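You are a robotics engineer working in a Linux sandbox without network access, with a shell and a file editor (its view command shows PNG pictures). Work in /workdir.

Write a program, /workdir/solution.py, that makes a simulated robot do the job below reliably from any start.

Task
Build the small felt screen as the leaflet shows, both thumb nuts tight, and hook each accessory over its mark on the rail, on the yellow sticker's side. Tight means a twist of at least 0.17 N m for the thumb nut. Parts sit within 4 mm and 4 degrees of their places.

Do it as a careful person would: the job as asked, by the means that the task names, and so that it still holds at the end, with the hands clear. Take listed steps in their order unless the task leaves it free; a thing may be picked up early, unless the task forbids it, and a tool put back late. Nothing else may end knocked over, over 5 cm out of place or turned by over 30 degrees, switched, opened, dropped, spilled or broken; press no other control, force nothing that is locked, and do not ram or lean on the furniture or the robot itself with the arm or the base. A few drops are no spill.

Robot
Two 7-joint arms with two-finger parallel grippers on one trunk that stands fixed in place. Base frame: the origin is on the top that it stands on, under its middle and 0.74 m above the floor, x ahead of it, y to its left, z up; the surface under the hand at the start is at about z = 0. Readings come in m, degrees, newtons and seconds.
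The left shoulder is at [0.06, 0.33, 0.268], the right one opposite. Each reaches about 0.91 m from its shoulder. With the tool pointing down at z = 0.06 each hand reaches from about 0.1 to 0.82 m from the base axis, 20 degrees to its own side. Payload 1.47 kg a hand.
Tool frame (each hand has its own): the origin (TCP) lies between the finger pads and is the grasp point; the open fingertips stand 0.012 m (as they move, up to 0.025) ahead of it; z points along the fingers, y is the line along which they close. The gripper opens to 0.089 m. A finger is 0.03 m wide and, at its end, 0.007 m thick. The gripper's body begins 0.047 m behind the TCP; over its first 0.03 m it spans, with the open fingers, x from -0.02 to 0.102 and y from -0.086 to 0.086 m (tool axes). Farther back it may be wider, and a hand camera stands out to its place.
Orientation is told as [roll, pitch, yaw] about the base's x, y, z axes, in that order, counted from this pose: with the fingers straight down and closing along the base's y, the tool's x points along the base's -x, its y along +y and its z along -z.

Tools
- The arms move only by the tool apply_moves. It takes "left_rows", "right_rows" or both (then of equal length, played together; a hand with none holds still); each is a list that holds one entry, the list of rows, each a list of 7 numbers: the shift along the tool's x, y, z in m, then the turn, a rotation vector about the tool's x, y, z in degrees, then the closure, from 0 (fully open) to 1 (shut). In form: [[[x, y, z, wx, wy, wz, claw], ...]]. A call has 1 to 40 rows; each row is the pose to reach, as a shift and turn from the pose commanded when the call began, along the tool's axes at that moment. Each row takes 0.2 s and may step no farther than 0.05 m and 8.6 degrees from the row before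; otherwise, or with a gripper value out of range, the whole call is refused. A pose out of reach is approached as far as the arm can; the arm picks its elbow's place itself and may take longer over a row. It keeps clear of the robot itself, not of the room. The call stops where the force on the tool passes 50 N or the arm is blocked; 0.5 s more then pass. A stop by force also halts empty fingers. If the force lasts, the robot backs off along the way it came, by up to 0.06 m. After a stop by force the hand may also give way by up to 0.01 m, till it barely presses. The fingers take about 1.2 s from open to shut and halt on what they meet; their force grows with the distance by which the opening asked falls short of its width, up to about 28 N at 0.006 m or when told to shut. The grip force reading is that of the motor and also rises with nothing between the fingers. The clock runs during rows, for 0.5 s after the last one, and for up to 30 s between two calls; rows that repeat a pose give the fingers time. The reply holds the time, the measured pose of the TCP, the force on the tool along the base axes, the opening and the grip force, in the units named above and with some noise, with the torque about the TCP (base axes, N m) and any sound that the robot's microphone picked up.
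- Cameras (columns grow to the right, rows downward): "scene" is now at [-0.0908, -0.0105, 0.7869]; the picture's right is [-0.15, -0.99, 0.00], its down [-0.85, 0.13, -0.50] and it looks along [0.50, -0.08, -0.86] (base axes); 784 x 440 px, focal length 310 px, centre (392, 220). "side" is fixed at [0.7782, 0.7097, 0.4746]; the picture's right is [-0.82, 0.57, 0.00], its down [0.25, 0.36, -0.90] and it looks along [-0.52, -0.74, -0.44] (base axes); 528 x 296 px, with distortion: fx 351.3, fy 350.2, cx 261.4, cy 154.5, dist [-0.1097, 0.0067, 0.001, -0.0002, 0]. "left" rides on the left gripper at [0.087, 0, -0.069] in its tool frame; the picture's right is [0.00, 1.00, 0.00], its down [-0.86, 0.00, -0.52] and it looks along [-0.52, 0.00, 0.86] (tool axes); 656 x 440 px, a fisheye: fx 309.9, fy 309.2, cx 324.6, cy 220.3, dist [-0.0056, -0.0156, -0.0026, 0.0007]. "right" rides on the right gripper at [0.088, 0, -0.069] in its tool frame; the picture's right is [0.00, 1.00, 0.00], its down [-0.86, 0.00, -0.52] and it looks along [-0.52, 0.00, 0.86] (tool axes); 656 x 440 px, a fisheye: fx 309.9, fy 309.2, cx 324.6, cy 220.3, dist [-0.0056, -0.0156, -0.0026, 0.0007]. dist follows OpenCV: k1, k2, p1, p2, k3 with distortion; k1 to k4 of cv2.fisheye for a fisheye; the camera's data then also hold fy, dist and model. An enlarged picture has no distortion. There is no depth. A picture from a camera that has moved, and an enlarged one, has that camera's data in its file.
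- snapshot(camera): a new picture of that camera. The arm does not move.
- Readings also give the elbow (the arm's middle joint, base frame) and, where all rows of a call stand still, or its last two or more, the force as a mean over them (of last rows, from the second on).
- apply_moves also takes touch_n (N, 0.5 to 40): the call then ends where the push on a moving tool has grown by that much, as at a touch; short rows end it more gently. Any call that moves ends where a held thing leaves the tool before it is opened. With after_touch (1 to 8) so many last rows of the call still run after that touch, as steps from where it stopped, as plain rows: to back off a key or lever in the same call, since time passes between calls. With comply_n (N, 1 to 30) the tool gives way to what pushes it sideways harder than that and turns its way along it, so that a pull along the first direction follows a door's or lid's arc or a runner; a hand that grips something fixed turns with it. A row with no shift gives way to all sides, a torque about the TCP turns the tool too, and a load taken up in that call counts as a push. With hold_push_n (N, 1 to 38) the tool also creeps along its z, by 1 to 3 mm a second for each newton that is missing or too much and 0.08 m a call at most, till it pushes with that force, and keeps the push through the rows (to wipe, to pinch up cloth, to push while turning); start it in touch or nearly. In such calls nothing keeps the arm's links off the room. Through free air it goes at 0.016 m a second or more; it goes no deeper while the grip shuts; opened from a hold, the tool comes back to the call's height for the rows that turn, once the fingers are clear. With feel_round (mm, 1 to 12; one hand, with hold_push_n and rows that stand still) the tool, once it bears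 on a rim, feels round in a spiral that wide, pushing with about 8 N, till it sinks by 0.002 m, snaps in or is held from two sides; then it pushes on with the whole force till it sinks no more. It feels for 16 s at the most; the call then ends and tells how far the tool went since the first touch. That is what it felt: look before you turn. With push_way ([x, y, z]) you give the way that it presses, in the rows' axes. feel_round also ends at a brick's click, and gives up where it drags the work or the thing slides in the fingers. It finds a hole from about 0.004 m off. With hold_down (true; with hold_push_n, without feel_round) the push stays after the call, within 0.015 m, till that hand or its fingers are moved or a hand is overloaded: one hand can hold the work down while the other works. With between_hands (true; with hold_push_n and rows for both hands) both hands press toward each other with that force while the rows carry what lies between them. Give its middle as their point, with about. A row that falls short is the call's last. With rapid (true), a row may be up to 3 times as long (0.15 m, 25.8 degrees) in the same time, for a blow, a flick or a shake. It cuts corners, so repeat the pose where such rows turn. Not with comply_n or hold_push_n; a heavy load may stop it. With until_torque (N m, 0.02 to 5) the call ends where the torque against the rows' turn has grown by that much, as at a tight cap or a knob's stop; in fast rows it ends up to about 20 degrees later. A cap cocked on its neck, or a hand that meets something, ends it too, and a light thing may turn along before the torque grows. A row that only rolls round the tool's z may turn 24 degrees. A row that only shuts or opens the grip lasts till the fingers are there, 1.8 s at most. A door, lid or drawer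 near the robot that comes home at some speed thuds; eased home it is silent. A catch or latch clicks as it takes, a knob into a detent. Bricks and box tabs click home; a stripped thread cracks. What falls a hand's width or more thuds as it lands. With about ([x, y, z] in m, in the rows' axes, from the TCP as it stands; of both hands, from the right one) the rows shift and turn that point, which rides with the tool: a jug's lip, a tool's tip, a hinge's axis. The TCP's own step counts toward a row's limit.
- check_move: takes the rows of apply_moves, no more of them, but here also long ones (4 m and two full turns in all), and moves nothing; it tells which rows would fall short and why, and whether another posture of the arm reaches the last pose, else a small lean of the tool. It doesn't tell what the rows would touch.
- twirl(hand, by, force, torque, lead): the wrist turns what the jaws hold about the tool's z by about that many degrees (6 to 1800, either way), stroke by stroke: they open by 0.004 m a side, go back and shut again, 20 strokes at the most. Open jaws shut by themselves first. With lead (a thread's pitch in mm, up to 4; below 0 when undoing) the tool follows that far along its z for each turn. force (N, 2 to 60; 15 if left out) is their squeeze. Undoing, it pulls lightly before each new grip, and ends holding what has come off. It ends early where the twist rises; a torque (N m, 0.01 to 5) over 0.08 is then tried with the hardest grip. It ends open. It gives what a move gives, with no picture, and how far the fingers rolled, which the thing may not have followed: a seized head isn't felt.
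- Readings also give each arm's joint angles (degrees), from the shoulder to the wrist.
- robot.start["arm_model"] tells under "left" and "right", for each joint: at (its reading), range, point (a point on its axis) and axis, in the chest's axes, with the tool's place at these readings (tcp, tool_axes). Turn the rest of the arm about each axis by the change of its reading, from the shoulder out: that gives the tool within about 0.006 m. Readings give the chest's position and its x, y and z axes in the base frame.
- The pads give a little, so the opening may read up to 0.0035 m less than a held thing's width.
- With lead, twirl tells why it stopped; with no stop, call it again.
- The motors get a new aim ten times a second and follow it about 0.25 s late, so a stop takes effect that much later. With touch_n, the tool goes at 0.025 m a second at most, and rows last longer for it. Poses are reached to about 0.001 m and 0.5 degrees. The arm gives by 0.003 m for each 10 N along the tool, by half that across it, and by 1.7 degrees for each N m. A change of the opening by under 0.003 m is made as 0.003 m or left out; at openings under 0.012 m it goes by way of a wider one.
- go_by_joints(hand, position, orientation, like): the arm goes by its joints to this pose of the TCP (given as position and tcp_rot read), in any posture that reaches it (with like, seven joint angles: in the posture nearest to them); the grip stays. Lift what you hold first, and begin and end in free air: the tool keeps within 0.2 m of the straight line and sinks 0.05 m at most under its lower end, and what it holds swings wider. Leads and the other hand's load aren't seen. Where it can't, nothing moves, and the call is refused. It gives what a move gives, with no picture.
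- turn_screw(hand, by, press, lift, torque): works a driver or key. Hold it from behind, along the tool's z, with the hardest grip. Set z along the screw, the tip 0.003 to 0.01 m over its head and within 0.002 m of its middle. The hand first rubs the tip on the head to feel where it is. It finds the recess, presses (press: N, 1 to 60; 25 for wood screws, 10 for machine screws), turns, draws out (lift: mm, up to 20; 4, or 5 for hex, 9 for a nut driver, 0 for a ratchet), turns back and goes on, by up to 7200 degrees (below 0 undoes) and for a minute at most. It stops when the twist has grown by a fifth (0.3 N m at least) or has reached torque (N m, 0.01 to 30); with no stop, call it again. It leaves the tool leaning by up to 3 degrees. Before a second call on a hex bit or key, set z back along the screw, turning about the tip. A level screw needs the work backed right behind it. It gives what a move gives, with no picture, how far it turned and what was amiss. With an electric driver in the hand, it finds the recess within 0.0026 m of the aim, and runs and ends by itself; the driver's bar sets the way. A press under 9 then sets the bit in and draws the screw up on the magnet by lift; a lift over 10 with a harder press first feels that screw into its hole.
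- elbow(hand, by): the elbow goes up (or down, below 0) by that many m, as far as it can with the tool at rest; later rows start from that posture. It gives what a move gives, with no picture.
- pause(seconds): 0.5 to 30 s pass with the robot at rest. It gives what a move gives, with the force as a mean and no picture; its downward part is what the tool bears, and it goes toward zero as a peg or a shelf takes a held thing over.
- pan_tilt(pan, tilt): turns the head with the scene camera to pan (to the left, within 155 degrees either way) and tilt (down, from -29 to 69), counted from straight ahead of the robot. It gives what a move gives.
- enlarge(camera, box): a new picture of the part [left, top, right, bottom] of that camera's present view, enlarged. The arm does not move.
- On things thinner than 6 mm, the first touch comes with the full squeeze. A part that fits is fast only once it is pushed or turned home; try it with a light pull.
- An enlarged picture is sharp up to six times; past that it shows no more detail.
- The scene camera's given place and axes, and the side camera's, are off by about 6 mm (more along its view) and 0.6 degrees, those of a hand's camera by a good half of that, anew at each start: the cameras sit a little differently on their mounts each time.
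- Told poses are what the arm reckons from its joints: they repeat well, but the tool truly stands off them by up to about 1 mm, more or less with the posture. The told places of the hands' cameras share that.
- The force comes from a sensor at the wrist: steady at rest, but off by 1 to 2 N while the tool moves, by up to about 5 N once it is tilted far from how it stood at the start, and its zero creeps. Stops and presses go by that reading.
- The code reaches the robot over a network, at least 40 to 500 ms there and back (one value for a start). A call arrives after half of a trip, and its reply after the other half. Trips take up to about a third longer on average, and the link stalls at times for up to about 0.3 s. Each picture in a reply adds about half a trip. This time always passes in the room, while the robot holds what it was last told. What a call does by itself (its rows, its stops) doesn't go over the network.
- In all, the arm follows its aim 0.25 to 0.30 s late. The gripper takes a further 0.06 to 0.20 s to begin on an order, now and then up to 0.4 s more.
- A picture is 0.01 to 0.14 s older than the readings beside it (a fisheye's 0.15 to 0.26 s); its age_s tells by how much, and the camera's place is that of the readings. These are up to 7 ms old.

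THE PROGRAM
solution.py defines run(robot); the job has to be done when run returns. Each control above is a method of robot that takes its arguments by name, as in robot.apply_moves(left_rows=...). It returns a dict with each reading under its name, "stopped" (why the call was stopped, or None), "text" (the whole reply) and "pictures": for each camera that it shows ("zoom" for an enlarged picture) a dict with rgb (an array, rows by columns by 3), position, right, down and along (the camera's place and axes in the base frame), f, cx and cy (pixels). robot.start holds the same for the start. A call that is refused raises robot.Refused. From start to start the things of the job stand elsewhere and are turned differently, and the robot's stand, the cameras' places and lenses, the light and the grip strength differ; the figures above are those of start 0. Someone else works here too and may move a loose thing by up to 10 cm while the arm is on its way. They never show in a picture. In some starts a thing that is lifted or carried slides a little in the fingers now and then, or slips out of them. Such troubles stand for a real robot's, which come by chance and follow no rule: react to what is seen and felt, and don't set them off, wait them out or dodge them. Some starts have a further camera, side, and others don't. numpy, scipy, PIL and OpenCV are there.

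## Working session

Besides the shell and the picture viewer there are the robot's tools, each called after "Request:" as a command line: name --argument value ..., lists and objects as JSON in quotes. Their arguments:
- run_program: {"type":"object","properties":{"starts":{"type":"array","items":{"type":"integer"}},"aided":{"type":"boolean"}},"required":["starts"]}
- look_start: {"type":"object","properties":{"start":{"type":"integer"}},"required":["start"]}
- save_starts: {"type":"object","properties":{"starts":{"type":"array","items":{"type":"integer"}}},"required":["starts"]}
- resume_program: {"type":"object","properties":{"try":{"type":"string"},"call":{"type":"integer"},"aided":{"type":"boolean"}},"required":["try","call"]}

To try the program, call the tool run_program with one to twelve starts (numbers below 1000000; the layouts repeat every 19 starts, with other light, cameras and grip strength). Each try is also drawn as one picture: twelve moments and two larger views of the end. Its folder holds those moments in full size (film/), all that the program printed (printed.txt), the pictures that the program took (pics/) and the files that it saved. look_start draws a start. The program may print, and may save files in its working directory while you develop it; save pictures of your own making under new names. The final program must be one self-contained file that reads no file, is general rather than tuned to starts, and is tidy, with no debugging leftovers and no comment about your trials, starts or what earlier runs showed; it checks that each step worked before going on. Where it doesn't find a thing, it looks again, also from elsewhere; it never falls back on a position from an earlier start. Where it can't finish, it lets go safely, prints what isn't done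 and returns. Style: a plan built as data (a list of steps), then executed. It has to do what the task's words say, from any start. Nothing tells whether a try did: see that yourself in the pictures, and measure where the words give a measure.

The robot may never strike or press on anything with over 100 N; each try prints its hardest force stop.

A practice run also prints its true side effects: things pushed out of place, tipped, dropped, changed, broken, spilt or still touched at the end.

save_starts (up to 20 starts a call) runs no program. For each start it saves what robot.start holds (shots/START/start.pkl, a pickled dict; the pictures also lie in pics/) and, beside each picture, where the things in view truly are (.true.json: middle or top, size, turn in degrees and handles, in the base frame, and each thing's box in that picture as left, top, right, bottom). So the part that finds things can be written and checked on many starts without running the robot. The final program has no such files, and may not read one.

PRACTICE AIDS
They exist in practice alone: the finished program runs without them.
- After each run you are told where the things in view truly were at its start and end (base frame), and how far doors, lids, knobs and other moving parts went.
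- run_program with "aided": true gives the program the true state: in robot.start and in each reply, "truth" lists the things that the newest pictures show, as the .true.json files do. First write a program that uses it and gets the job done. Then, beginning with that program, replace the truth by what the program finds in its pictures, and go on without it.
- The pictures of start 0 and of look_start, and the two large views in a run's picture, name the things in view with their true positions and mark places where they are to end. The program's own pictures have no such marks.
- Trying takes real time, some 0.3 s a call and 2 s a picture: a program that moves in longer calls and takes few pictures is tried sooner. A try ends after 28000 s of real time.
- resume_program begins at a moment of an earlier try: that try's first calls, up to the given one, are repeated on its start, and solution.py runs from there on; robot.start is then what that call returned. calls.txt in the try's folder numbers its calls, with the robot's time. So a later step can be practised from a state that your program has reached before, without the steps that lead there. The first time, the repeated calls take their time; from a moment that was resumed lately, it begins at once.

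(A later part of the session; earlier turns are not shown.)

```bash
cd /workdir && cat dev/src/40_motion.py dev/src/45_things.py
```

```text
# ---------------------------------------------------------------- the arms

def read_pose(reply, side):
    roll, pitch, yaw = reply[side + "_tcp_rot"]
    return frame(*reply[side + "_position"], yaw, pitch, roll) @ FINGERS_DOWN


def camera_pose(data):
    pose = frame(*data["position"])
    pose[:3, :3] = Rotation.from_matrix(np.transpose([data["right"], data["down"], data["along"]])).as_matrix()
    return pose


class Chain:
    """An arm's joints and links, from the robot's description of them."""

    def __init__(self, start, side):
        model, turn = start["arm_model"][side], np.array(start["chest axes"])
        self.rest = np.array(model["at"])
        self.limits = np.array(model["range"])
        self.points = np.array(model["point"]) @ turn + start["chest position"]
        self.axes = np.array(model["axis"]) @ turn
        self.axes /= lengths(self.axes)[:, None]
        self.twists = np.zeros((7, 4, 4))
        self.twists[:, :3, :3] = np.cross(np.eye(3), self.axes[:, None])
        self.twists[:, :3, 3] = np.cross(self.points, self.axes)
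        self.tool = read_pose(start, side)
        self.shoulder = self.points[1]
        shoulder, upper, elbow, wrist, flange = self.points[[1, 2, 3, 5, 6]]
        forearm = wrist + self.axes[4] * ((elbow - wrist) @ self.axes[4])
        limbs = [(1, shoulder, upper, 0.075), (3, elbow, forearm, 0.07), (3, forearm, wrist, 0.06),
                 (5, flange - 0.03 * self.tool[:3, 2], flange - 0.11 * self.tool[:3, 2], 0.05)]
        self.balls = [(link, np.linspace(a, b, int(lengths(b - a) / 0.05) + 2), radius)
                      for link, a, b, radius in limbs]

    def links(self, joints):
        """How each link has moved since the start, for a list of postures."""
        angles = np.radians(np.atleast_2d(joints) - self.rest)[..., None, None]
        moved = np.eye(4) + np.sin(angles) * self.twists + (1 - np.cos(angles)) * (self.twists @ self.twists)
        for joint in range(1, 7):
            moved[:, joint] = moved[:, joint - 1] @ moved[:, joint]
        return moved

    def tool_poses(self, joints):
        return self.links(joints)[:, 6] @ self.tool

    def limbs(self, joints):
        """Centres (by posture) and radii of balls that cover the arm."""
        links = self.links(joints)
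        centres = [carry_all(links[:, link], points) for link, points, _ in self.balls]
        return np.concatenate(centres, 1), np.concatenate([[radius] * len(p) for _, p, radius in self.balls])

    def postures(self, pose):
        """Postures that reach the pose with room to spare, those with the elbow highest first."""
        x, y = pose[:2, 3] - 0.2 * pose[:2, 2] - self.shoulder[:2]
        swivels = np.array([0.0, -25.0, 25.0, -50.0, 50.0])
        joints = np.tile([np.degrees(np.arctan2(y, x)) * self.axes[0, 2], 0, 0, 120, 0, 60, 0], (len(swivels), 1))
        joints[:, 2] = swivels
        joints[:, 0] -= swivels
        free = [0, 1, 3, 4, 5, 6]
        for turn in range(22):
            links = self.links(joints)
            tools = links[:, 6] @ self.tool
            axes = np.einsum("njab,jb->nja", links[..., :3, :3], self.axes)
            points = np.einsum("njab,jb->nja", links[..., :3, :3], self.points) + links[..., :3, 3]
            twist = Rotation.from_matrix(pose[:3, :3] @ tools[:, :3, :3].transpose(0, 2, 1)).as_rotvec()
            error = np.c_[pose[:3, 3] - tools[:, :3, 3], 0.2 * twist]
            if turn < 2:
                joints[:, 6] += np.degrees((twist * axes[:, 6]).sum(1))
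                continue
            if lengths(error).max() < 0.02 * MM:
                break
            slopes = np.concatenate([np.cross(axes, tools[:, None, :3, 3] - points), 0.2 * axes], 2)[:, free]
            step = np.linalg.solve(slopes @ slopes.transpose(0, 2, 1) + 1e-5 * np.eye(6), slopes @ error[..., None])
            joints[:, free] += np.degrees(step[..., 0] / np.maximum(np.abs(step).max(1) / 0.35, 1))
        joints = wrap(joints)
        spare = np.minimum(joints - self.limits[:, 0], self.limits[:, 1] - joints) > (5, 5, 5, 5, 5, 5, 9)
        return joints[(lengths(error) < 0.2 * MM) & spare.all(1) & (joints[:, 3] > 32) & (np.abs(joints[:, 4]) < 100)]


class Arm:
    """Moves one arm and takes pictures with its camera."""

    def __init__(self, robot, side):
        self.robot, self.side = robot, side
        self.chain = Chain(robot.start, side)
        self.read(robot.start)
        self.aim = self.pose
        self.closure = 0.0
        self.lens = robot.start["pictures"][side]
        self.mount = inverse(self.pose) @ camera_pose(self.lens)
        self.load = self.hold = None
        self.base = Obstacles()
        self.base.add(frame(*self.chain.shoulder[:2]), (0, 0, 0), (0, 0, 0.15), 0.062)
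        self.base.add(frame(*self.chain.shoulder), (0, 0, -0.07), (0, 0, 0), 0.095)

    def read(self, reply):
        self.reply = reply
        self.pose = read_pose(reply, self.side)
        self.joints = np.array(reply[self.side + "_joint angles"], float)
        self.force = np.array(reply.get(self.side + "_mean force", reply[self.side + "_force"]), float)
        self.width = reply[self.side + "_width"]

    def call(self, control, **arguments):
        """Runs one of the robot's controls and tells why it stopped, if it did."""
        try:
            self.read(getattr(self.robot, control)(**arguments))
        except self.robot.Refused as refusal:
            raise Refusal(f"the {self.side} arm cannot do that ({refusal})") from None
        self.aim, stopped = self.pose, self.reply["stopped"]
        log("  " + control, self.side, {k: v for k, v in arguments.items() if np.ndim(v) == 0 and k != "hand"} or "", show(self.pose), self.force, self.width, stopped or "", level=2)  #D
        if self.load and (self.width < 2.5 * MM or "left the tool" in (stopped or "")):
            thing, self.load = self.load, None
            log("SLIPPED", thing.name, "after", self.reply["t"] - DEBUG["lifted"], "s", show(self.pose @ self.hold), "from", show(thing.pose))  #D
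            if lengths((self.pose @ self.hold - thing.pose)[:2, 3]) > 0.06:
                thing.pose = level(self.pose @ self.hold)
            thing.lost = True
            raise Mishap(f"the {thing.name} slipped out of the fingers")
        return stopped

    def rows(self, vectors):
        return {self.side + "_rows": [[[*map(float, vector[:3]), *map(float, np.degrees(vector[3:])), self.closure]
                                       for vector in vectors]]}

    def play(self, vectors, **options):
        """Runs rows of shift and turn, and keeps track of the pose that the arm aims at."""
        aim, before = self.aim @ nudge(vectors[-1]), self.force
        stopped = self.call("apply_moves", **self.rows(vectors), **options)
        distance, angle = gap_between(self.pose, aim)
        pressing = lengths(self.force - before) > 1.5 and distance < 8 * MM
        if not stopped and (pressing or (distance < 1.6 * MM and angle < 0.7)):
            self.aim = aim
        return stopped

    def move(self, goal, pace=20 * MM, rest=1, **options):
        """Goes straight to the pose, by pace for each row, and rests there for some rows."""
        way = as_vector(inverse(self.aim) @ goal)
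        count = int(np.clip(np.ceil(max(lengths(way[:3]) / pace, np.degrees(lengths(way[3:])) / 6)), 1, 40 - rest))
        return self.play([way * min(row / count, 1) for row in range(1, count + rest + 1)], **options)

    def reach(self, goal, pace=20 * MM, **options):
        """As move, but the arm has to get there."""
        stopped = self.move(goal, pace, **options)
        distance, angle = gap_between(self.pose, goal)
        if stopped or distance > 3 * MM or angle > 2:
            raise Setback(f"the {self.side} hand fell short ({stopped or 'out of reach'})")

    def steer(self, goal, point, pace=2 * MM, **options):
        """Goes to the pose, and shifts the hand till the point (in its axes) is over its place."""
        aim = goal
        for _ in range(3):
            self.reach(aim, pace, **options)
            miss = (carry(goal, point) - carry(self.pose, point)) * (1, 1, 0)
            if np.abs(miss).max() < 0.55 * MM:
                break
            aim = shifted(aim, miss * 0.8)

    def rise(self, height, pace=8 * MM, **options):
        self.reach(raised(self.aim, height), pace, **options)

    def open_to(self, width):
        self.closure = float(np.clip(1 - width / FULL_OPENING, 0, 1))
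        self.play(np.zeros((3, 6)))

    def swing(self, joints):
        """Goes to the posture joint by joint, in hops that are short enough to be nearly straight."""
        count = int(np.max(np.abs(joints - self.joints) / (35, 25, 35, 30, 35, 35, 120))) + 1
        for hop in np.linspace(self.joints, joints, count + 1)[1:]:
            goal = self.chain.tool_poses(hop)[0]
            turn = Rotation.from_matrix((goal @ FINGERS_DOWN)[:3, :3]).as_euler("xyz", degrees=True)
            try:
                stopped = self.call("go_by_joints", hand=self.side, position=goal[:3, 3].tolist(),
                                    orientation=turn.tolist(), like=hop.tolist())
            except Refusal:
                log("NOTE hop refused", self.side, show(goal))  #D
                stopped = self.move(goal, touch_n=10)
            if stopped or gap_between(self.pose, goal)[0] > 10 * MM:
                raise Setback(f"the {self.side} arm was stopped ({stopped or 'out of reach'})")

    def may_reach(self, pose):
        """Asks the robot whether it would let the hand go to the pose."""
        rows = self.rows([as_vector(inverse(self.aim) @ pose)])
        text = self.robot.check_move(**rows)["text"]
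        return "every row is in reach" in text or "another posture of the arm reaches" in text

    def photograph(self, covers, points=None, margin=15 * MM):
        """An enlarged picture round the points, or the whole view if they fill much of it."""
        view, half = View(self.lens, self.pose @ self.mount), np.inf
        if points is not None:
            points = np.atleast_2d(points)
            pixels = np.clip(view.project(points), 0, view.size)
            half = max(np.ptp(pixels, axis=0).max() / 2 + margin / view.pixel_size(points.mean(0)), 50)
        if half > 150:
            data = self.robot.snapshot(camera=self.side)["pictures"][self.side]
        else:
            middle = np.clip((pixels.min(0) + pixels.max(0)) / 2, half, view.size - half)
            box = [int(value) for value in (*(middle - half), *(middle + half))]
            data = self.robot.enlarge(camera=self.side, box=box)["pictures"]["zoom"]
        hand = self.hand_and_load(camera=False)
        return Picture(data, view.eye, lambda: hand + covers())

    def hand_and_load(self, camera=True):
        """Their shapes and poses."""
        load = [(self.load.shape, self.pose @ self.hold)] if self.load else []
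        return [(gripper_shape(round(self.width, 3), camera), self.pose), *load]


# ---------------------------------------------------------------- free space

class Obstacles:
    """Boxes with a rounded margin, which also serve as balls and upright rods."""

    def __init__(self):
        self.poses, self.halves, self.radii = np.zeros((0, 4, 4)), np.zeros((0, 3)), np.zeros(0)

    def add(self, pose, low, high, radius=0.0):
        low, high = np.array(low, float), np.array(high, float)
        self.poses = np.vstack([self.poses, [shifted(pose, pose[:3, :3] @ (low + high) / 2)]])
        self.halves = np.vstack([self.halves, (high - low) / 2])
        self.radii = np.r_[self.radii, radius]

    def add_thing(self, shape, pose):
        for low, high in shape.solids():
            self.add(pose, low, high)
        return self

    def add_limbs(self, chain, joints):
        centres, radii = chain.limbs(joints)
        for centre, radius in zip(centres[0], radii):
            self.add(frame(*centre), (0, 0, 0), (0, 0, 0), radius + 15 * MM)
        return self

    def distance(self, points, radii=0.0):
        """The least gap between the points, or balls round them, and the obstacles; 0.1 at most."""
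        points, least = points.reshape(-1, 3).T.copy(), 0.1
        radii = np.tile(radii, points.shape[1] // np.size(radii))
        middles = self.poses[:, :3, 3]
        bounds = lengths(middles - np.clip(middles, points.min(1), points.max(1))) - lengths(self.halves) - self.radii
        for index in np.argsort(bounds):
            if bounds[index] - radii.max() > least:
                break
            local = self.poses[index, :3, :3].T @ (points - middles[index, :, None])
            beyond = np.abs(local) - self.halves[index, :, None]
            gaps = np.sqrt((np.maximum(beyond, 0) ** 2).sum(0)) + np.minimum(beyond.max(0), 0) - radii
            least = min(least, gaps.min() - self.radii[index])
        return least


# ---------------------------------------------------------------- the things of the job

@dataclass(eq=False)
class Grip:
    """One way to hold a thing: the tool's pose in the thing's axes."""
    pose: np.ndarray
    width: float
    cost: float
    for_fitting: bool

    @property
    def opening(self):
        return round(self.width + 13 * MM, 3)

    def eased(self):
        """The grip itself and then, unless it is for fitting, with less and less of the pads on the thing."""
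        easings = [(0, 0)] if self.for_fitting else itertools.product((0, 3, 6, 9), (0, -4, 4, -9, 9))
        for back, aside in sorted(easings, key=lambda easing: np.abs(easing).sum()):
            yield replace(self, pose=self.pose @ frame(aside * MM, 0, -back * MM), cost=self.cost + (back + abs(aside)) / 7)


def fitting_grips(floor, width, yaws, leans):
    """Grips from above with the fingertips down to a height (mm), leaning about the closing line."""
    for yaw, lean in itertools.product(yaws, {*leans, *np.negative(leans)}):
        share = np.sin(np.radians(lean)) * MM
        tips = frame(yaw=yaw) @ frame(-14 * share, 0, floor * MM + 16 * abs(share), pitch=lean)
        yield Grip(tips @ FINGERS_DOWN @ frame(z=-fingertip_reach(width * MM)), width * MM, 0.0, True)


def grips_all_round(point, width, yaws=(0, 180), roll=0, depth=11):
    """Grips on a point from all round the closing line, which is the thing's y turned by yaw and
    roll, with the fingertips past the point by depth; all in mm."""
    for yaw, lean in itertools.product(yaws, range(0, 360, 15)):
        pinch = frame(*np.array(point) * MM, roll=roll) @ frame(yaw=yaw, pitch=lean) @ FINGERS_DOWN
        yield Grip(pinch @ frame(z=depth * MM - fingertip_reach(width * MM)), width * MM, 2 - depth / 7, False)


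class Thing:
    """turns are the yaws at which it looks the same, sights the points (mm) that fix its pose, and
    tumbles the pitches and rolls at which it can lie on the table other than upright.

    pose is where it is or, while it is lost, where it most likely is.
    """

    def __init__(self, shape, turns=(0,), sights=(), tumbles=(), grips=()):
        self.shape, self.turns = shape, turns
        self.sights = np.array(sights) * MM
        rests = sorted([frame(), *(frame(pitch=pitch, roll=roll) for pitch, roll in tumbles)], key=tilt)
        self.rests = [raised(rest, -carry(rest, shape.corners())[:, 2].min()) for rest in rests[1:]]
        self.rests.insert(0, frame())
        self.grips = list(itertools.chain(*grips))
        self.name, self.pose, self.lost = None, None, False

    def offset(self, pose, other, points=None):
        """How far the points, or else the corners, at one pose lie from those at the other."""
        points = self.shape.corners() if points is None else points
        return min(lengths(carry(pose @ frame(yaw=turn), points) - carry(other, points)).max() for turn in self.turns)

    def shows_yaw(self, pose):
        return len(self.turns) < 3 or abs(pose[2, 2]) < 0.9

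    def usable_grips(self, poses, fitting=False):
        """The grips to which a hand can come down at all these poses, each with its cost; the cheapest first."""
        own, usable = Obstacles().add_thing(self.shape, frame()), []

        def is_free(grip):
            shut, opened = (carry(grip.pose, gripper_shape(width).skin) for width in (grip.width, grip.opening))
            return all(carry(pose, shut)[:, 2].min() > 1.2 * MM for pose in poses) and all(
                own.distance(opened + pose[2, :3] * height) > 1 * MM for pose in poses for height in (0, 0.02, 0.04))

        for grip in self.grips:
            hands = np.array(poses) @ grip.pose
            leans = [180 - tilt(hand) for hand in hands]
            if grip.for_fitting >= fitting and max(leans) < 62 and np.abs(hands[:, 2, 1]).max() < 0.35:
                usable += [(eased.cost + np.mean(leans) / 14, eased)
                           for eased in itertools.islice(filter(is_free, grip.eased()), 1)]
        return sorted(usable, key=lambda entry: entry[0])


def accessory(colour, width, height, depth, rim):
    shape = accessory_shape(colour, width, height, depth, rim)
    profile = ConvexHull(shape.corners()[:, 1:])
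    rolls = [np.degrees(np.arctan2(-y, -z)) for (y, z, _), ends in zip(profile.equations, profile.simplices)
             if z > -0.99 and lengths(np.subtract(*profile.points[ends])) > 18 * MM]
    body, thickness = -12 - depth / 2, rim or 5.5
    grips = [fitting_grips(max(height - 24, rim + 2.5), 27, (0, 180), (0, 14, 28)),
             grips_all_round((0, 0, height - 8), 27),
             grips_all_round((0, -12, height - 12), width - 2, (90, 270)),
             grips_all_round((0, body, thickness / 2), width - 1, (90, 270)),
             grips_all_round((0, body, max(rim / 2, 10)), depth + 3.4),
             grips_all_round((0, body - 2, thickness / 2), thickness, roll=90)]
    return Thing(shape, sights=[(0, -10, height - 10)], grips=grips,
                 tumbles=[(90, 0), (-90, 0), *((0, roll) for roll in rolls)])


def long_part(shape, sight, rolls, floor):
    """A part that lies along x. Two hands can hold it at once, a little to either side of its middle."""
    _, width, height = np.ptp(shape.corners(), axis=0) / MM
    grips = [fitting_grips(floor, width, (0, 180), (0, 14))]
    for x in (-40, 40):
        grips += [grips_all_round((x, 0, min(floor + 11, height - 5)), width), grips_all_round((x, 0, height / 2), height, roll=90)]
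    return Thing(shape, (0, 180), [(-135, 0, sight), (135, 0, sight)], [(0, roll) for roll in rolls], grips)


def post():
    grips = []
    for width, yaws in ((20, (0, 180)), (26, (90, 270))):
        grips += [fitting_grips(124, width, yaws, (0, 14, 28)), grips_all_round((0, 0, 138), width, yaws)]
    return Thing(post_shape(), (0, 180), [(0, 0, 150)], [(0, 90), (90, 0)], grips)


def nut():
    turns = range(0, 360, 30)
    return Thing(nut_shape(), turns, [(0, 0, 15)], [(0, 68), (0, 90), (0, 180)],
                 [fitting_grips(6, 25, turns, (0,)), *(grips_all_round((0, 0, 16), 25, turns, 0, d) for d in (11, 3))])


def make_things():
    things = {
        "leaflet": Thing(leaflet_shape()),
        "foot": Thing(foot_shape(), sights=[(-150, 12.5, 25), (150, 12.5, 25)]),
        "post holder": Thing(post_holder_shape(), (0, 180)),
        "panel holder": Thing(panel_holder_shape(), (0, 180)),
        "first post": post(),
        "second post": post(),
        "grey panel": long_part(panel_shape("grey"), 55, [90], 38),
        "blue panel": long_part(panel_shape("blue"), 55, [90], 38),
        "rail": long_part(rail_shape(), 14, [90, 180], 2),
        "first nut": nut(),
        "second nut": nut(),
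        "pen cup": accessory("red", 46, 93, 41, 75),
        "card pocket": accessory("yellow", 50, 68, 31, 40),
        "clip dish": accessory("green", 48, 53, 47, 20),
        "headset hook": accessory("purple", 26, 73, 48, 0),
    }
    for name, thing in things.items():
        thing.name = name
    return things


# What is looked for as one group at the start, with each member's place in it.
GROUPS = [
    {"leaflet": frame()},
    {"foot": frame()},
    {"blue panel": frame(0, 0.024, 0.012), "grey panel": frame(0, -0.024, 0.012), "panel holder": frame()},
    {"post holder": frame(), "first post": frame(0, -0.035, 0.012), "second post": frame(0, 0.035, 0.012)},
    *({name: frame()} for name in ("rail", "pen cup", "card pocket", "clip dish", "headset hook",
                                   "first nut", "second nut")),
]


def leader(group):
    return next(iter(group))
```

```bash
cd /workdir && cat dev/src/50_bench.py
```

```text
# ---------------------------------------------------------------- getting about and finding things

SAFE_HEIGHT = 0.40
ON_TABLE = (5, 5, 0.7, 0.1, 0.1, 4)
FROM_AFAR = (5, 5, 3, 0.1, 0.1, 4)
LEANING = (5, 5, 8, 6, 6, 4)
OVERLOOKS = (30, -10, -45), (55, 10, -28, -60)


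class Bench:
    """The arms and what is known of the things; moves the hands through free space and looks."""

    def __init__(self, robot):
        self.robot = robot
        self.arms = [Arm(robot, "right"), Arm(robot, "left")]
        self.things = make_things()
        self.groups = [dict(group) for group in GROUPS]
        self.body = {arm: self.body_seen_by(arm) for arm in self.arms}

    def other(self, arm):
        return self.arms[arm is self.arms[0]]

    def standing(self, but=()):
        held = [arm.load for arm in self.arms]
        return [thing for thing in self.things.values()
                if thing.pose is not None and thing not in held and thing not in but]

    def covers(self):
        return [(thing.shape, thing.pose) for thing in self.standing()]

    def body_seen_by(self, arm):
        """What an arm has to keep clear of on the robot: the head's mast and the other arm at rest."""
        body, other = Obstacles(), self.other(arm)
        body.add(frame(), (-0.03, 0, 0), (0, 0, 0.8), 0.045)
        body.add(frame(), (0, -0.03, 0.1), (0.07, 0.03, 0.17))
        body.add(frame(*other.chain.shoulder[:2]), (0, 0, 0), (0, 0, 0.15), 0.068)
        body.add(frame(*other.chain.shoulder), (0, 0, -0.06), (0, 0, 0), 0.12)
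        return body.add_limbs(other.chain, other.chain.postures(self.lookout(other, 70))[0])

    def obstacles(self, but=(), extra=()):
        """The things, and the room behind the leaflet, where other work stands."""
        obstacles = Obstacles()
        for shape, pose in [(thing.shape, thing.pose) for thing in self.standing(but)] + list(extra):
            obstacles.add_thing(shape, pose)
        if self.things["leaflet"].pose is not None:
            obstacles.add(self.things["leaflet"].pose, (-0.9, 0.1, 0), (0.9, 0.6, 0.3))
        return obstacles

    def clearance(self, arm, postures, obstacles, opening=None, loaded=True):
        """The least gap that the arm, its gripper and its load keep at these postures."""
        tools, limbs = arm.chain.tool_poses(postures), arm.chain.limbs(postures)
        hand = carry_all(tools, gripper_shape(round(arm.width if opening is None else opening, 3)).skin)
        lowest = hand[..., 2].min()
        gaps = [obstacles.distance(hand), obstacles.distance(*limbs), self.body[arm].distance(hand),
                self.body[arm].distance(*limbs), arm.base.distance(hand)]
        if loaded and arm.load:
            load = carry_all(tools @ arm.hold, arm.load.shape.skin)
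            gaps += [obstacles.distance(load), self.body[arm].distance(load), arm.base.distance(load)]
            lowest = min(lowest, load[..., 2].min())
        return min(*gaps, 10 * lowest, lowest + 15 * MM)

    def is_barred(self, arm, poses):
        """Whether the robot keeps the hand from one of the poses for being too near to itself."""
        hand = carry_all(np.array(poses), gripper_shape(0.04).skin)
        if min(self.body[arm].distance(hand), arm.base.distance(hand)) > 35 * MM:
            return False
        self.park(self.other(arm))
        return not all(arm.may_reach(pose) for pose in poses)

    def overhead(self, arm, joints, height, pull):
        """A posture like this one with the hand at least so high, and drawn toward the roomy middle
        of its range by the share pull, or by more if it takes that."""
        pose = arm.chain.tool_poses(joints)[0]
        if pose[2, 3] >= height and not pull:
            return joints
        inward = (0.44, 0.6 * arm.chain.shoulder[1]) - pose[:2, 3]
        for share in np.linspace(pull, 1, 5):
            postures = arm.chain.postures(shifted(pose, [*share * inward, max(0, height - pose[2, 3])]))
            postures = [posture for posture in postures if np.abs(posture - joints).max() < 100]
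            if postures:
                return min(postures, key=lambda posture: lengths(posture - joints))
        return joints

    def gap_along(self, arm, stops, obstacles):
        legs = [np.linspace(a, b, int(np.abs(b - a).max() / 3) + 2) for a, b in zip(stops, stops[1:])]
        return min(self.clearance(arm, leg, obstacles) for leg in legs)

    def sidestep(self, arm, joints, obstacles):
        """A posture a little way off that has more room round it and above it."""
        pose, least = arm.chain.tool_poses(joints)[0], min(5 * MM, self.clearance(arm, joints, obstacles) - 0.5 * MM)
        ways = [frame(yaw=yaw, pitch=-pitch)[:3, 0] for yaw in range(0, 360, 45) for pitch in (10, 55)]
        best = -np.inf, joints
        for way in [-pose[:3, 2], *ways]:
            posture = min(arm.chain.postures(shifted(pose, 0.06 * way)), key=lambda p: lengths(p - joints), default=joints)
            if np.abs(posture - joints).max() < 40 and self.gap_along(arm, [joints, posture], obstacles) > least:
                room = self.gap_along(arm, [posture, self.overhead(arm, posture, 0.3, 0)], obstacles)
                best = max(best, (room + self.clearance(arm, posture, obstacles), posture), key=lambda step: step[0])
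        return best[1]

    def routes(self, arm, goal):
        """Ways to the pose, from direct to roundabout, each with its stops, its least gap and
        the gap wished for."""
        other = self.other(arm)
        obstacles = self.obstacles(extra=other.hand_and_load()).add_limbs(other.chain, other.joints)
        hang = carry(arm.hold, arm.load.shape.corners())[:, 2].max() if arm.load else 0.025
        lowest = 0.115 + hang if gap_between(arm.pose, goal)[0] > 0.08 else 0.0
        heights = [lowest, *(height for height in (0.22, 0.3, 0.38, 0.46) if height > lowest)]
        ends = sorted(arm.chain.postures(goal), key=lambda end: abs(end[2]) + abs(end[6] - arm.joints[6]) / 8)[:2]
        way_out, ways_in = [arm.joints], [[end] for end in ends]
        for _ in range(3):
            for pulls, way_in in itertools.product(((0, 0), (0.4, 0), (0, 0.4), (0.4, 0.4), (0.9, 0.9)), ways_in):
                tightest = self.clearance(arm, [arm.joints, way_in[-1]], obstacles)
                for height in heights:
                    stops = [*way_out, self.overhead(arm, way_out[-1], height, pulls[0]),
                             self.overhead(arm, way_in[0], height, pulls[1]), *way_in]
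                    gap = self.gap_along(arm, stops, obstacles)
                    if gap >= min(3 * MM, max(tightest, min(0, self.clearance(arm, arm.joints, obstacles))) - 1 * MM):
                        yield stops, gap, min(25 * MM, 0.8 * tightest)
            way_out.append(self.sidestep(arm, way_out[-1], obstacles))
            ways_in = [[self.sidestep(arm, way_in[0], obstacles), *way_in] for way_in in ways_in]

    def travel(self, arm, goal):
        """Takes the hand to the pose by the lowest way that keeps well clear of everything."""
        best = -np.inf, None
        for stops, gap, enough in self.routes(arm, goal):
            best = max(best, (gap, stops), key=lambda route: route[0])
            if gap >= enough > 0:
                break
        log("travel", arm.side, show(goal), "gap", best[0])  #D
        if best[1] is None:
            raise Setback(f"there is no free way for the {arm.side} hand")
        for stop in best[1][1:]:
            if np.abs(stop - arm.joints).max() > 3:
                arm.swing(stop)
        arm.reach(goal)

    def lookout(self, arm, azimuth):
        """The pose high over the table from which a hand overlooks it, turned outward by azimuth."""
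        x, y = arm.chain.shoulder[:2]
        return frame(x, y, SAFE_HEIGHT, azimuth * np.sign(y)) @ frame(0.4, yaw=180, pitch=22) @ FINGERS_DOWN

    def park(self, arm):
        goal = self.lookout(arm, 70)
        if gap_between(arm.pose, goal)[0] > 0.02:
            self.travel(arm, goal)

    def viewpoint(self, arm, point, yaw, distance, aside):
        """A free pose from which the hand's camera sees the point, as near to this yaw as can be."""
        obstacles = self.obstacles()
        ray = np.array([-0.3, aside, 1.0]) / np.hypot(1.044, aside)
        turns = [(turn, tilt, more) for turn in (0, 180, 45, -45, 90, -90, 135, -135)
                 for tilt in (0, -18, 18, -35, 35) for more in (0, 0.04, 0.09, 0.16)]
        for turn, tilt, more in sorted(turns, key=lambda t: min(abs(t[0]), 70) / 25 + abs(t[1]) / 18 + t[2] / 0.05):
            pose = frame(*point, yaw + turn, tilt) @ FINGERS_DOWN @ frame(*-(arm.mount[:3, 3] + (distance + more) * ray))
            postures, eye = arm.chain.postures(pose), (pose @ arm.mount)[:3, 3]
            if (len(postures) and self.clearance(arm, postures[0], obstacles) > 18 * MM
                    and obstacles.distance(np.linspace(eye, point, 30)[:-6]) > 4 * MM):
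                return pose
        raise Setback(f"the {arm.side} hand's camera cannot get near enough")

    def look(self, arm, point, yaw, distance, margin, aside=0.0):
        self.travel(arm, self.viewpoint(arm, point, yaw, distance, aside))
        return arm.photograph(self.covers, point, margin)

    def best_match(self, pictures, shape, guess, distance, angle, doubt=ON_TABLE):
        """The rating and the pose near the guess that goes best with the pictures."""
        starts = [guess]
        for picture in pictures:
            starts += itertools.islice(search(picture, shape, guess, distance, angle), 2)
        poses = [fit(pictures, shape, start, doubt, 3 * MM) for start in starts]
        best = max(((likeness(pictures, shape, pose), pose) for pose in poses),
                   key=lambda match: match[0] - lengths(carry(match[1] - guess, shape.middle)))
        for picture in pictures * (len(pictures) < 4): dump("match", picture, (shape, best[1]))  #D
        log("match", best[0], show(best[1]), "moved", show(inverse(guess) @ best[1]))  #D
        return best

    def group_shape(self, group):
        if len(group) == 1 and np.allclose(group[leader(group)], frame()):
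            return self.things[leader(group)].shape
        shape = Shape()
        for name, place in group.items():
            shape.include(self.things[name].shape, place)
        return shape

    def set_group(self, group, pose):
        for name, place in group.items():
            self.things[name].pose = None if pose is None else pose @ place

    def group_of(self, thing):
        return next(group for group in self.groups if thing.name in group)

    def regroup(self, thing, group, place):
        del self.group_of(thing)[thing.name]
        group[thing.name] = place
        self.groups = [other for other in self.groups if other and other is not group] + [group]

    def lose(self, thing, reason):
        """Has the thing looked for again, and apart from it what it stood with."""
        for name in self.group_of(thing):
            self.things[name].lost = True
        self.regroup(thing, {}, frame())
        return Mishap(f"the {thing.name} {reason}")

    def overlook(self, azimuths):
        """Pictures of the table from high up, by both hands' cameras."""
        pictures = []
        for arm in self.arms:
            self.park(self.other(arm))
            for azimuth in azimuths:
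                self.travel(arm, self.lookout(arm, azimuth))
                pictures.append(arm.photograph(self.covers))
        return pictures

    def pick_out(self, pictures, group, rests):
        """The poses on the whole table that look like the group; the best first, by how well the
        pictures agree on them."""
        thing, shape = self.things[leader(group)], self.group_shape(group)
        others, finds = self.obstacles(), []
        for (index, picture), rest in itertools.product(enumerate(pictures), rests):
            starts = search(picture, shape, shifted(rest, (0.42, -0.1, 0)), 0.7, 180 * thing.shows_yaw(rest))
            free = (start for start in itertools.islice(starts, 40) if others.distance(carry(start, shape.skin)) > -11 * MM)
            for start in itertools.islice(free, 3):
                pose = fit([picture], shape, start, FROM_AFAR, 4 * MM)
                pose[2] = start[2]
                seen = fit([picture], shape, pose, FROM_AFAR, 3 * MM)
                rating, in_view = picture.edge_agreement(shape, seen)
                rating *= picture.colour_agreement(shape, seen) * min(1, in_view / 0.7)
                finds.append((rating * (1 - picture.spill(shape, pose)) ** 2, index, pose))

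        def score(rating, _, pose):
            return rating * sum(max([rating ** 2 for rating, source, other in finds
                                     if source == index and thing.offset(pose, other) < 30 * MM], default=0)
                                for index in range(len(pictures)))

        ranked = []
        for find in sorted(finds, key=lambda find: -score(*find)):
            if score(*find) > 0.02 and all(lengths(carry(find[2] - pose, shape.middle)) > 30 * MM for pose in ranked):
                ranked.append(find[2])
                if len(ranked) < 4: log("pick out", thing.name, score(*find), show(find[2]))  #D
        return ranked

    def recognise(self, pictures, group, guess, rests, distance):
        """The rating and the pose of the best match near the guess, lying in any of these ways or leaning."""
        thing, shape = self.things[leader(group)], self.group_shape(group)
        others = self.obstacles([other for other in self.things.values() if other.lost or other.name in group])
        middle = carry(guess, shape.middle)

        def plausible(pose):
            in_view = np.mean([picture.edge_agreement(shape, pose)[1] for picture in pictures])
            return min(1, in_view / 0.4) * (others.distance(carry(pose, shape.skin)) > -3.5 * MM)

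        starts = [guess] + [shifted(rest, (middle - carry(rest, shape.middle)) * (1, 1, 0))
                            for rest in rests if np.abs(rest[2] - guess[2]).max() > 0.003]
        matches = [self.best_match(pictures, shape, start, distance, 180 * thing.shows_yaw(start)) for start in starts]
        for _, pose in sorted(matches, key=lambda match: -match[0])[:3 * (len(pictures) > 1)]:
            leaning = fit(pictures, shape, pose, LEANING, 8 * MM, frame(*carry(pose, shape.middle)))
            matches.append((likeness(pictures, shape, leaning) - 0.08, leaning))
        log("recognise", thing.name, np.array([m[0] for m in matches], float))  #D
        return max([(rating * plausible(pose), pose) for rating, pose in matches],
                   key=lambda match: match[0] * (1.15 if tilt(match[1]) < 10 else 1))

    def inspect(self, group, pose, rests, distance):
        """Searches round the pose in a wide view, checks the find in a pair of near ones, and tells
        whether the group is there."""
        shape = self.group_shape(group)
        radius = lengths(shape.corners() - shape.middle).max()
        arm = min(self.arms, key=lambda arm: abs(lengths((pose[:3, 3] - arm.chain.shoulder)[:2]) - 0.35))
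        for distance, asides in ((distance, [0]), (15 * MM, [-0.35, 0.35])):
            self.set_group(group, pose)
            self.park(self.other(arm))
            try:
                pictures = [self.look(arm, carry(pose, shape.middle), heading(pose),
                                      np.clip(1.6 * (radius + distance), 0.2, 0.3), radius + distance, aside)
                            for aside in asides]
            except Setback:
                return False
            rating, pose = self.recognise(pictures, group, pose, rests, distance)
            log("INSPECT" + str(len(asides)), leader(group), rating, show(pose), off_truth(self.things[leader(group)], pose @ group[leader(group)]))  #D
            for picture in pictures: dump("inspect", picture, (shape, pose)); stash(leader(group), picture, pose=pose, width=arm.width)  #D
        self.set_group(group, pose)
        return rating > 0.5

    def guesses(self, group, rests):
        """Where a group may be and how far from there: where it was last, then wherever it seems
        to be in pictures of the whole table, then in more of them from elsewhere."""
        name, pictures = leader(group), []
        if self.things[name].pose is not None:
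            yield self.things[name].pose @ inverse(group[name]), 0.11
        for azimuths in OVERLOOKS:
            self.set_group(group, None)
            pictures += self.overlook(azimuths)
            yield from ((pose, 0.06) for pose in self.pick_out(pictures, group, rests)[:4])

    def locate(self, group, rests):
        """Makes sure where a group is. One that is not to be found stays lost and has no pose."""
        found = any(self.inspect(group, guess, rests, distance) for guess, distance in self.guesses(group, rests))
        for name in group:
            self.things[name].lost = not found
        if not found:
            self.set_group(group, None)

    def survey(self):
        """Finds the things and sets the hands' cameras right."""
        for arm in self.arms:
            arm.rise(SAFE_HEIGHT - arm.pose[2, 3], 20 * MM)
        pictures = []
        for azimuths in OVERLOOKS:
            missing = [group for group in self.groups if self.things[leader(group)].pose is None]
            pictures += self.overlook(azimuths) if missing else []
            for group in missing:
                self.set_group(group, next(iter(self.pick_out(pictures, group, [frame()])), None))
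        for name in ("leaflet", "foot"):
            if self.things[name].pose is None:
                raise Setback(f"the {name} is not to be seen")
        for arm in self.arms[::-1]:
            self.calibrate(arm)
        for group in self.groups[2:]:
            self.locate(group, [frame()])

    def calibrate(self, arm):
        """Corrects the camera's mount by views of the foot, or of a nearer thing, from all round."""
        self.park(self.other(arm))
        handy = arm.chain.shoulder * (1, 0.5, 0) + (0.35, 0, 0)
        nearest = sorted((thing for thing in self.standing() if thing.shape.colour in HUES),
                         key=lambda thing: lengths(thing.pose[:3, 3] - handy))
        for thing in [self.things["foot"], *nearest]:
            point = min(carry(thing.pose, thing.sights), key=lambda point: lengths(point - handy))
            if lengths((point - arm.chain.shoulder)[:2]) > 0.58:
                continue
            pictures, poses = [], []
            for turn, distance in ((0, 0.3), (90, 0.17), (180, 0.3), (270, 0.17), (180, 0.17)):
                try:
                    picture = self.look(arm, point, heading(thing.pose) + turn, distance, distance / 2.5)
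                except Setback:
                    continue
                rating, pose = self.best_match([picture], thing.shape, thing.pose, 25 * MM, 5, (5, 5, 4, 0.4, 0.4, 3))
                if rating > 0.4:
                    pictures.append(picture)
                    poses.append(pose)
            if len(pictures) >= 3:
                correction, thing.pose = fit_mount(pictures, thing.shape, poses)
                arm.mount = arm.mount @ correction
                return
        raise Setback(f"the {arm.side} hand's camera could not be set right")
```

```bash
cd /workdir && cat dev/src/60_hands.py
```

```text
# ---------------------------------------------------------------- picking up and putting down

HELD_FAST = (1, 0.4, 0.2, 0.3, 0.15, 0.3)
HELD_LOOSE = (2, 0.6, 3, 0.6, 3, 0.6)


@dataclass
class Choice:
    """Which arm takes which thing by which grip, and where to: into the screen if fitting, else onto the table."""
    cost: float = np.inf
    thing: Thing = None
    arm: Arm = None
    grip: Grip = None
    goal: np.ndarray = None
    fitting: bool = False


def cheapest(choices):
    return min(choices, key=lambda choice: choice.cost, default=Choice())


class Handler(Bench):
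    """Chooses grips, takes things up and sets them down."""

    def __init__(self, robot):
        super().__init__(robot)
        self.failures = collections.defaultdict(list)
        self.last_try = None

    def effort(self, arm, pose, opening, obstacles, rise=0.05):
        """How awkward it is for the arm to come down to this pose; infinite where it can't."""
        stops = []
        for height in np.linspace(0, rise, int(rise / 0.1) + 2):
            postures = arm.chain.postures(raised(pose, height))
            if not len(postures):
                return np.inf
            stops.append(min(postures, key=lambda posture: lengths(posture - stops[-1])) if stops else postures[0])
        way = np.vstack([np.linspace(a, b, 4) for a, b in zip(stops, stops[1:])])
        gap = self.clearance(arm, way, obstacles, opening, loaded=False)
        if gap < 1 * MM or np.abs(np.diff(stops, axis=0)).max() > 60:
            return np.inf
        barred = self.is_barred(arm, [pose, raised(pose, rise)])
        swivel, bend, roll = np.abs(way[:, 2]).max(), way[:, 3], np.abs(way[:, 6]).max()
        return (max(0, 14 - gap / MM) / 3 + swivel / 60 + max(0, bend.max() - 163) / 8 + max(0, 80 - bend.min()) / 25
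                + max(0, roll - 145) / 30 + 12 * barred)

    def choose(self, thing, pose, goals, fitting):
        """The easiest way to take the thing from the pose to one of the goals, which all lie alike."""
        if not goals:
            return Choice()
        obstacles = self.obstacles([thing])
        rise = self.free_height(carry(goals[0], thing.shape.skin), obstacles) + 20 * MM
        best, efforts = Choice(), {}

        def effort(arm, hand, opening, rise):
            key = arm, (hand.round(4) + 0.0).tobytes(), opening
            if key not in efforts:
                efforts[key] = self.effort(arm, hand, opening, obstacles, rise)
            return efforts[key]

        for (cost, grip), arm in itertools.product(thing.usable_grips([pose, goals[0]], fitting), self.arms):
            cost += self.grudge(thing, arm, pose @ grip.pose)
            if cost < best.cost:
                cost += effort(arm, pose @ grip.pose, grip.opening, self.hover_height(thing, pose, grip))
            for goal in goals:
                if cost < best.cost:
                    total = cost + effort(arm, goal @ grip.pose, grip.opening, rise)
                    best = cheapest([best, Choice(total, thing, arm, grip, goal, fitting)])
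        return best

    @staticmethod
    def hover_height(thing, pose, grip):
        """How far above its grip the hand is clear of the thing."""
        return carry(pose, thing.shape.corners())[:, 2].max() + 50 * MM - (pose @ grip.pose)[2, 3]

    def grudge(self, thing, arm, hand):
        """What speaks against a hand's pose: that the same or a similar one has failed."""
        return sum(0.8 + 3 * max(0, 1 - gap_between(hand, failed)[1] / 40)
                   for failed in self.failures[thing, arm])

    def close_views(self, arm, thing, yaw):
        aside = 0.3 * (len(thing.sights) > 1)
        return [self.look(arm, point, yaw, 0.2, 0.07, aside) for point in carry(thing.pose, thing.sights)]

    def update(self, thing, rating, pose):
        """Takes over a pose that the pictures confirm; else the thing counts as lost."""
        if rating < 0.35:
            raise self.lose(thing, "is not where it was")
        thing.pose = pose

    def take(self, choice):
        """Looks at the thing from near by, grips it and lifts it clear."""
        thing, arm, grip = choice.thing, choice.arm, choice.grip
        self.last_try = thing, arm, thing.pose @ grip.pose
        log("TAKE", thing.name, arm.side, choice.cost, show(grip.pose))  #D
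        self.park(self.other(arm))
        arm.open_to(grip.opening)
        pictures = self.close_views(arm, thing, heading(thing.pose @ grip.pose @ FINGERS_DOWN))
        self.update(thing, *self.best_match(pictures, thing.shape, thing.pose, 20 * MM, 12 * thing.shows_yaw(thing.pose)))
        self.travel(arm, raised(thing.pose @ grip.pose, self.hover_height(thing, thing.pose, grip)))
        picture = arm.photograph(self.covers, carry(thing.pose @ grip.pose, (0, 0, 0.015)), 50 * MM)
        pose = fit([picture], thing.shape, thing.pose, (1, 1, 0.4, 0.1, 0.1, 0.3), 2 * MM)
        dump("last look", picture, (thing.shape, pose))  #D
        log("last look", rate([picture], thing.shape, pose), show(inverse(thing.pose) @ pose), off_truth(thing, pose))  #D
        self.update(thing, rate([picture], thing.shape, pose), pose)
        self.regroup(thing, {}, frame())
        self.grasp(arm, thing, grip)
        self.withdraw(arm)

    @staticmethod
    def grasp(arm, thing, grip):
        """Goes the last bit to the thing and shuts the fingers on it."""
        thing.lost = True
        arm.reach(thing.pose @ grip.pose, 4 * MM, touch_n=6)
        arm.open_to(0)
        if not -4.5 * MM < arm.width - grip.width < 2 * MM:
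            raise Setback(f"the grip on the {thing.name} failed")
        arm.load, arm.hold, thing.lost = thing, inverse(arm.pose) @ thing.pose, False
        arm.hold[1, 3] = inverse(grip.pose)[1, 3]
        DEBUG["lifted"] = arm.reply.get("t", 0)  #D

    def check_hold(self, arm, pictures):
        """Measures how the load sits in the fingers; it may have slid down or swung in them.

        A panel is squashed by the grip and seen edge on, so only its sideways place shows.
        """
        thing, held, pinch = arm.load, arm.pose @ arm.hold, arm.pose @ frame(z=0.015)

        def sag(pose):
            return np.abs(carry(pose - held, thing.shape.corners())[:, 2]).max()

        if "panel" in thing.name:
            shape, pose = panel_shape("plain", min(arm.width / MM, 9)), held
            shape.members = thing.shape.members
        else:
            shape = thing.shape
            poses = [fit(pictures, shape, raised(held, -drop * MM), HELD_LOOSE, 2.5 * MM, pinch) for drop in (0, 4, 8, 12)]
            pose = max(poses, key=lambda pose: rate(pictures, shape, pose) - 8 * sag(pose))
        loose = pose  #D
        if sag(pose) < 3.2 * MM:
            pose = fit(pictures, shape, held, HELD_FAST, 2.5 * MM, pinch)
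        else: log("NOTE slide", thing.name, arm.reply.get("t", 0) - DEBUG["lifted"], show(inverse(held) @ pose), off_truth(thing, pose))  #D
        log("hold", rate(pictures, shape, pose), show(inverse(held) @ pose), "sag", sag(loose) * 1e3, off_truth(thing, pose).lower() if "panel" in thing.name else off_truth(thing, pose))  #D
        for picture in pictures: dump("hold", picture, (shape, pose))  #D
        arm.hold = inverse(arm.pose) @ pose

    @staticmethod
    def free_height(points, obstacles):
        """How far the points have to rise to be clear of the obstacles."""
        heights = np.arange(30 * MM, 0.2, 10 * MM)
        return next((height for height in heights if obstacles.distance(points + (0, 0, height)) > 20 * MM), 0.2)

    def withdraw(self, arm):
        """Lifts the hand straight up till it is clear, or its load is."""
        skin = carry(arm.hold, arm.load.shape.skin) if arm.load else gripper_shape(round(arm.width, 3)).skin
        arm.move(raised(arm.aim, self.free_height(carry(arm.pose, skin), self.obstacles())), 5 * MM)

    def release(self, arm):
        """Lets go of what is between the fingers and lifts the hand clear."""
        if arm.load:
            arm.load.pose, arm.load = arm.pose @ arm.hold, None
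        if arm.closure == 1:
            arm.open_to(arm.width + 12 * MM)
        self.withdraw(arm)

    def free_spots(self, thing, rest, near, extra):
        """Poses for the thing on the table amid the other things, the roomiest and nearest first."""
        obstacles = self.obstacles([thing], extra)
        corners = [carry(other.pose, other.shape.corners())[:, :2] for other in self.standing([self.things["leaflet"]])]
        columns = np.array([(-0.04, 0), *(arm.chain.shoulder[:2] for arm in self.arms)])
        amid = Delaunay(np.vstack([*corners, columns]))
        centred, spots = shifted(rest, carry(rest, thing.shape.middle) * (-1, -1, 0)), []
        for x, y, yaw in itertools.product(np.arange(0.14, 0.6, 0.03), np.arange(-0.6, 0.6, 0.03), range(0, 360, 45)):
            pose = frame(x, y, 0, yaw) @ centred
            if amid.find_simplex(carry(pose, thing.shape.corners())[:, :2]).min() >= 0:
                gap = obstacles.distance(carry(pose, thing.shape.skin[::3]))
                cramped = max(0, 0.26 - lengths(columns - (x, y)).min())
                if gap > 20 * MM:
                    spots.append((lengths((x, y) - near[:2]) + 8 * max(0, 0.07 - gap) + 8 * cramped, pose))
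        return [pose for _, pose in sorted(spots, key=lambda spot: spot[0])]

    def set_down(self, arm, spot):
        """Stands the load on the table; it has to be looked at again before it is taken."""
        thing = arm.load
        self.travel(arm, raised(spot @ inverse(arm.hold), 40 * MM))
        thing.pose = spot
        self.check_hold(arm, [arm.photograph(self.covers)])
        arm.move(raised(spot @ inverse(arm.hold), 12 * MM), 4 * MM, touch_n=4)
        if not arm.move(raised(arm.aim, -22 * MM), 1 * MM, rest=0, touch_n=3):
            raise Setback(f"the {thing.name} does not reach the table")
        log("set down", thing.name, show(inverse(spot) @ arm.pose @ arm.hold), arm.force)  #D
        self.release(arm)
        thing.pose, thing.lost = spot, True

    def meetings(self, giver, taker):
        """Grips for the taker that are nearer to the load's top than the giver's, each with a pose
        of the load in the air at which both hands lean down toward it."""
        thing, held = giver.load, inverse(giver.hold)
        hand = Obstacles().add_thing(gripper_shape(round(giver.width, 3)), held)
        for rest in thing.rests:
            for _, grip in thing.usable_grips([rest]):
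                up, across = -held[:3, 2] - grip.pose[:3, 2], held[:3, 2] - grip.pose[:3, 2]
                skin = carry(grip.pose, gripper_shape(grip.opening).skin)
                if not 0.5 < lengths(across) < 1.5 or hand.distance(skin) < 20 * MM:
                    continue
                up, across = up / lengths(up), across / lengths(across) * np.sign(taker.chain.shoulder[1])
                turned = frame()
                turned[:3, :3] = np.cross(across, up), across, up
                turned[:3, 3] = -carry(turned, (held + grip.pose)[:3, 3] / 2)
                for x, yaw in itertools.product((0.36, 0.28, 0.44), (0, 30, -30)):
                    yield grip, frame(x, 0, 0.36, yaw) @ turned

    def hand_over(self, giver):
        """Passes the load to the other hand if that gets it more nearly upright. Gives the arm that has it."""
        taker, thing, obstacles = self.other(giver), giver.load, self.obstacles()
        for grip, pose in self.meetings(giver, taker):
            if (self.effort(giver, pose @ inverse(giver.hold), giver.width, obstacles) < 4
                    and self.effort(taker, pose @ grip.pose, grip.opening, obstacles) < 4):
                break
        else:
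            return giver
        self.travel(giver, pose @ inverse(giver.hold))
        taker.open_to(grip.opening)
        self.travel(taker, pose @ grip.pose @ frame(z=-0.07))
        picture = taker.photograph(giver.hand_and_load)
        thing.pose = fit([picture], thing.shape, giver.pose @ giver.hold, (2, 3, 3, 1, 2, 1), 8 * MM,
                         pose @ frame(*thing.shape.middle))
        dump("meeting", picture, (thing.shape, thing.pose))  #D
        log("meeting", rate([picture], thing.shape, thing.pose), show(inverse(giver.pose @ giver.hold) @ thing.pose), off_truth(thing, thing.pose))  #D
        try:
            self.grasp(taker, thing, grip)
        finally:
            leaver = giver if taker.load else taker
            leaver.load = None
            leaver.open_to(min(leaver.width + 13 * MM, FULL_OPENING))
            leaver.move(leaver.aim @ frame(z=-0.07), 8 * MM)
            self.park(leaver)
        return taker
```

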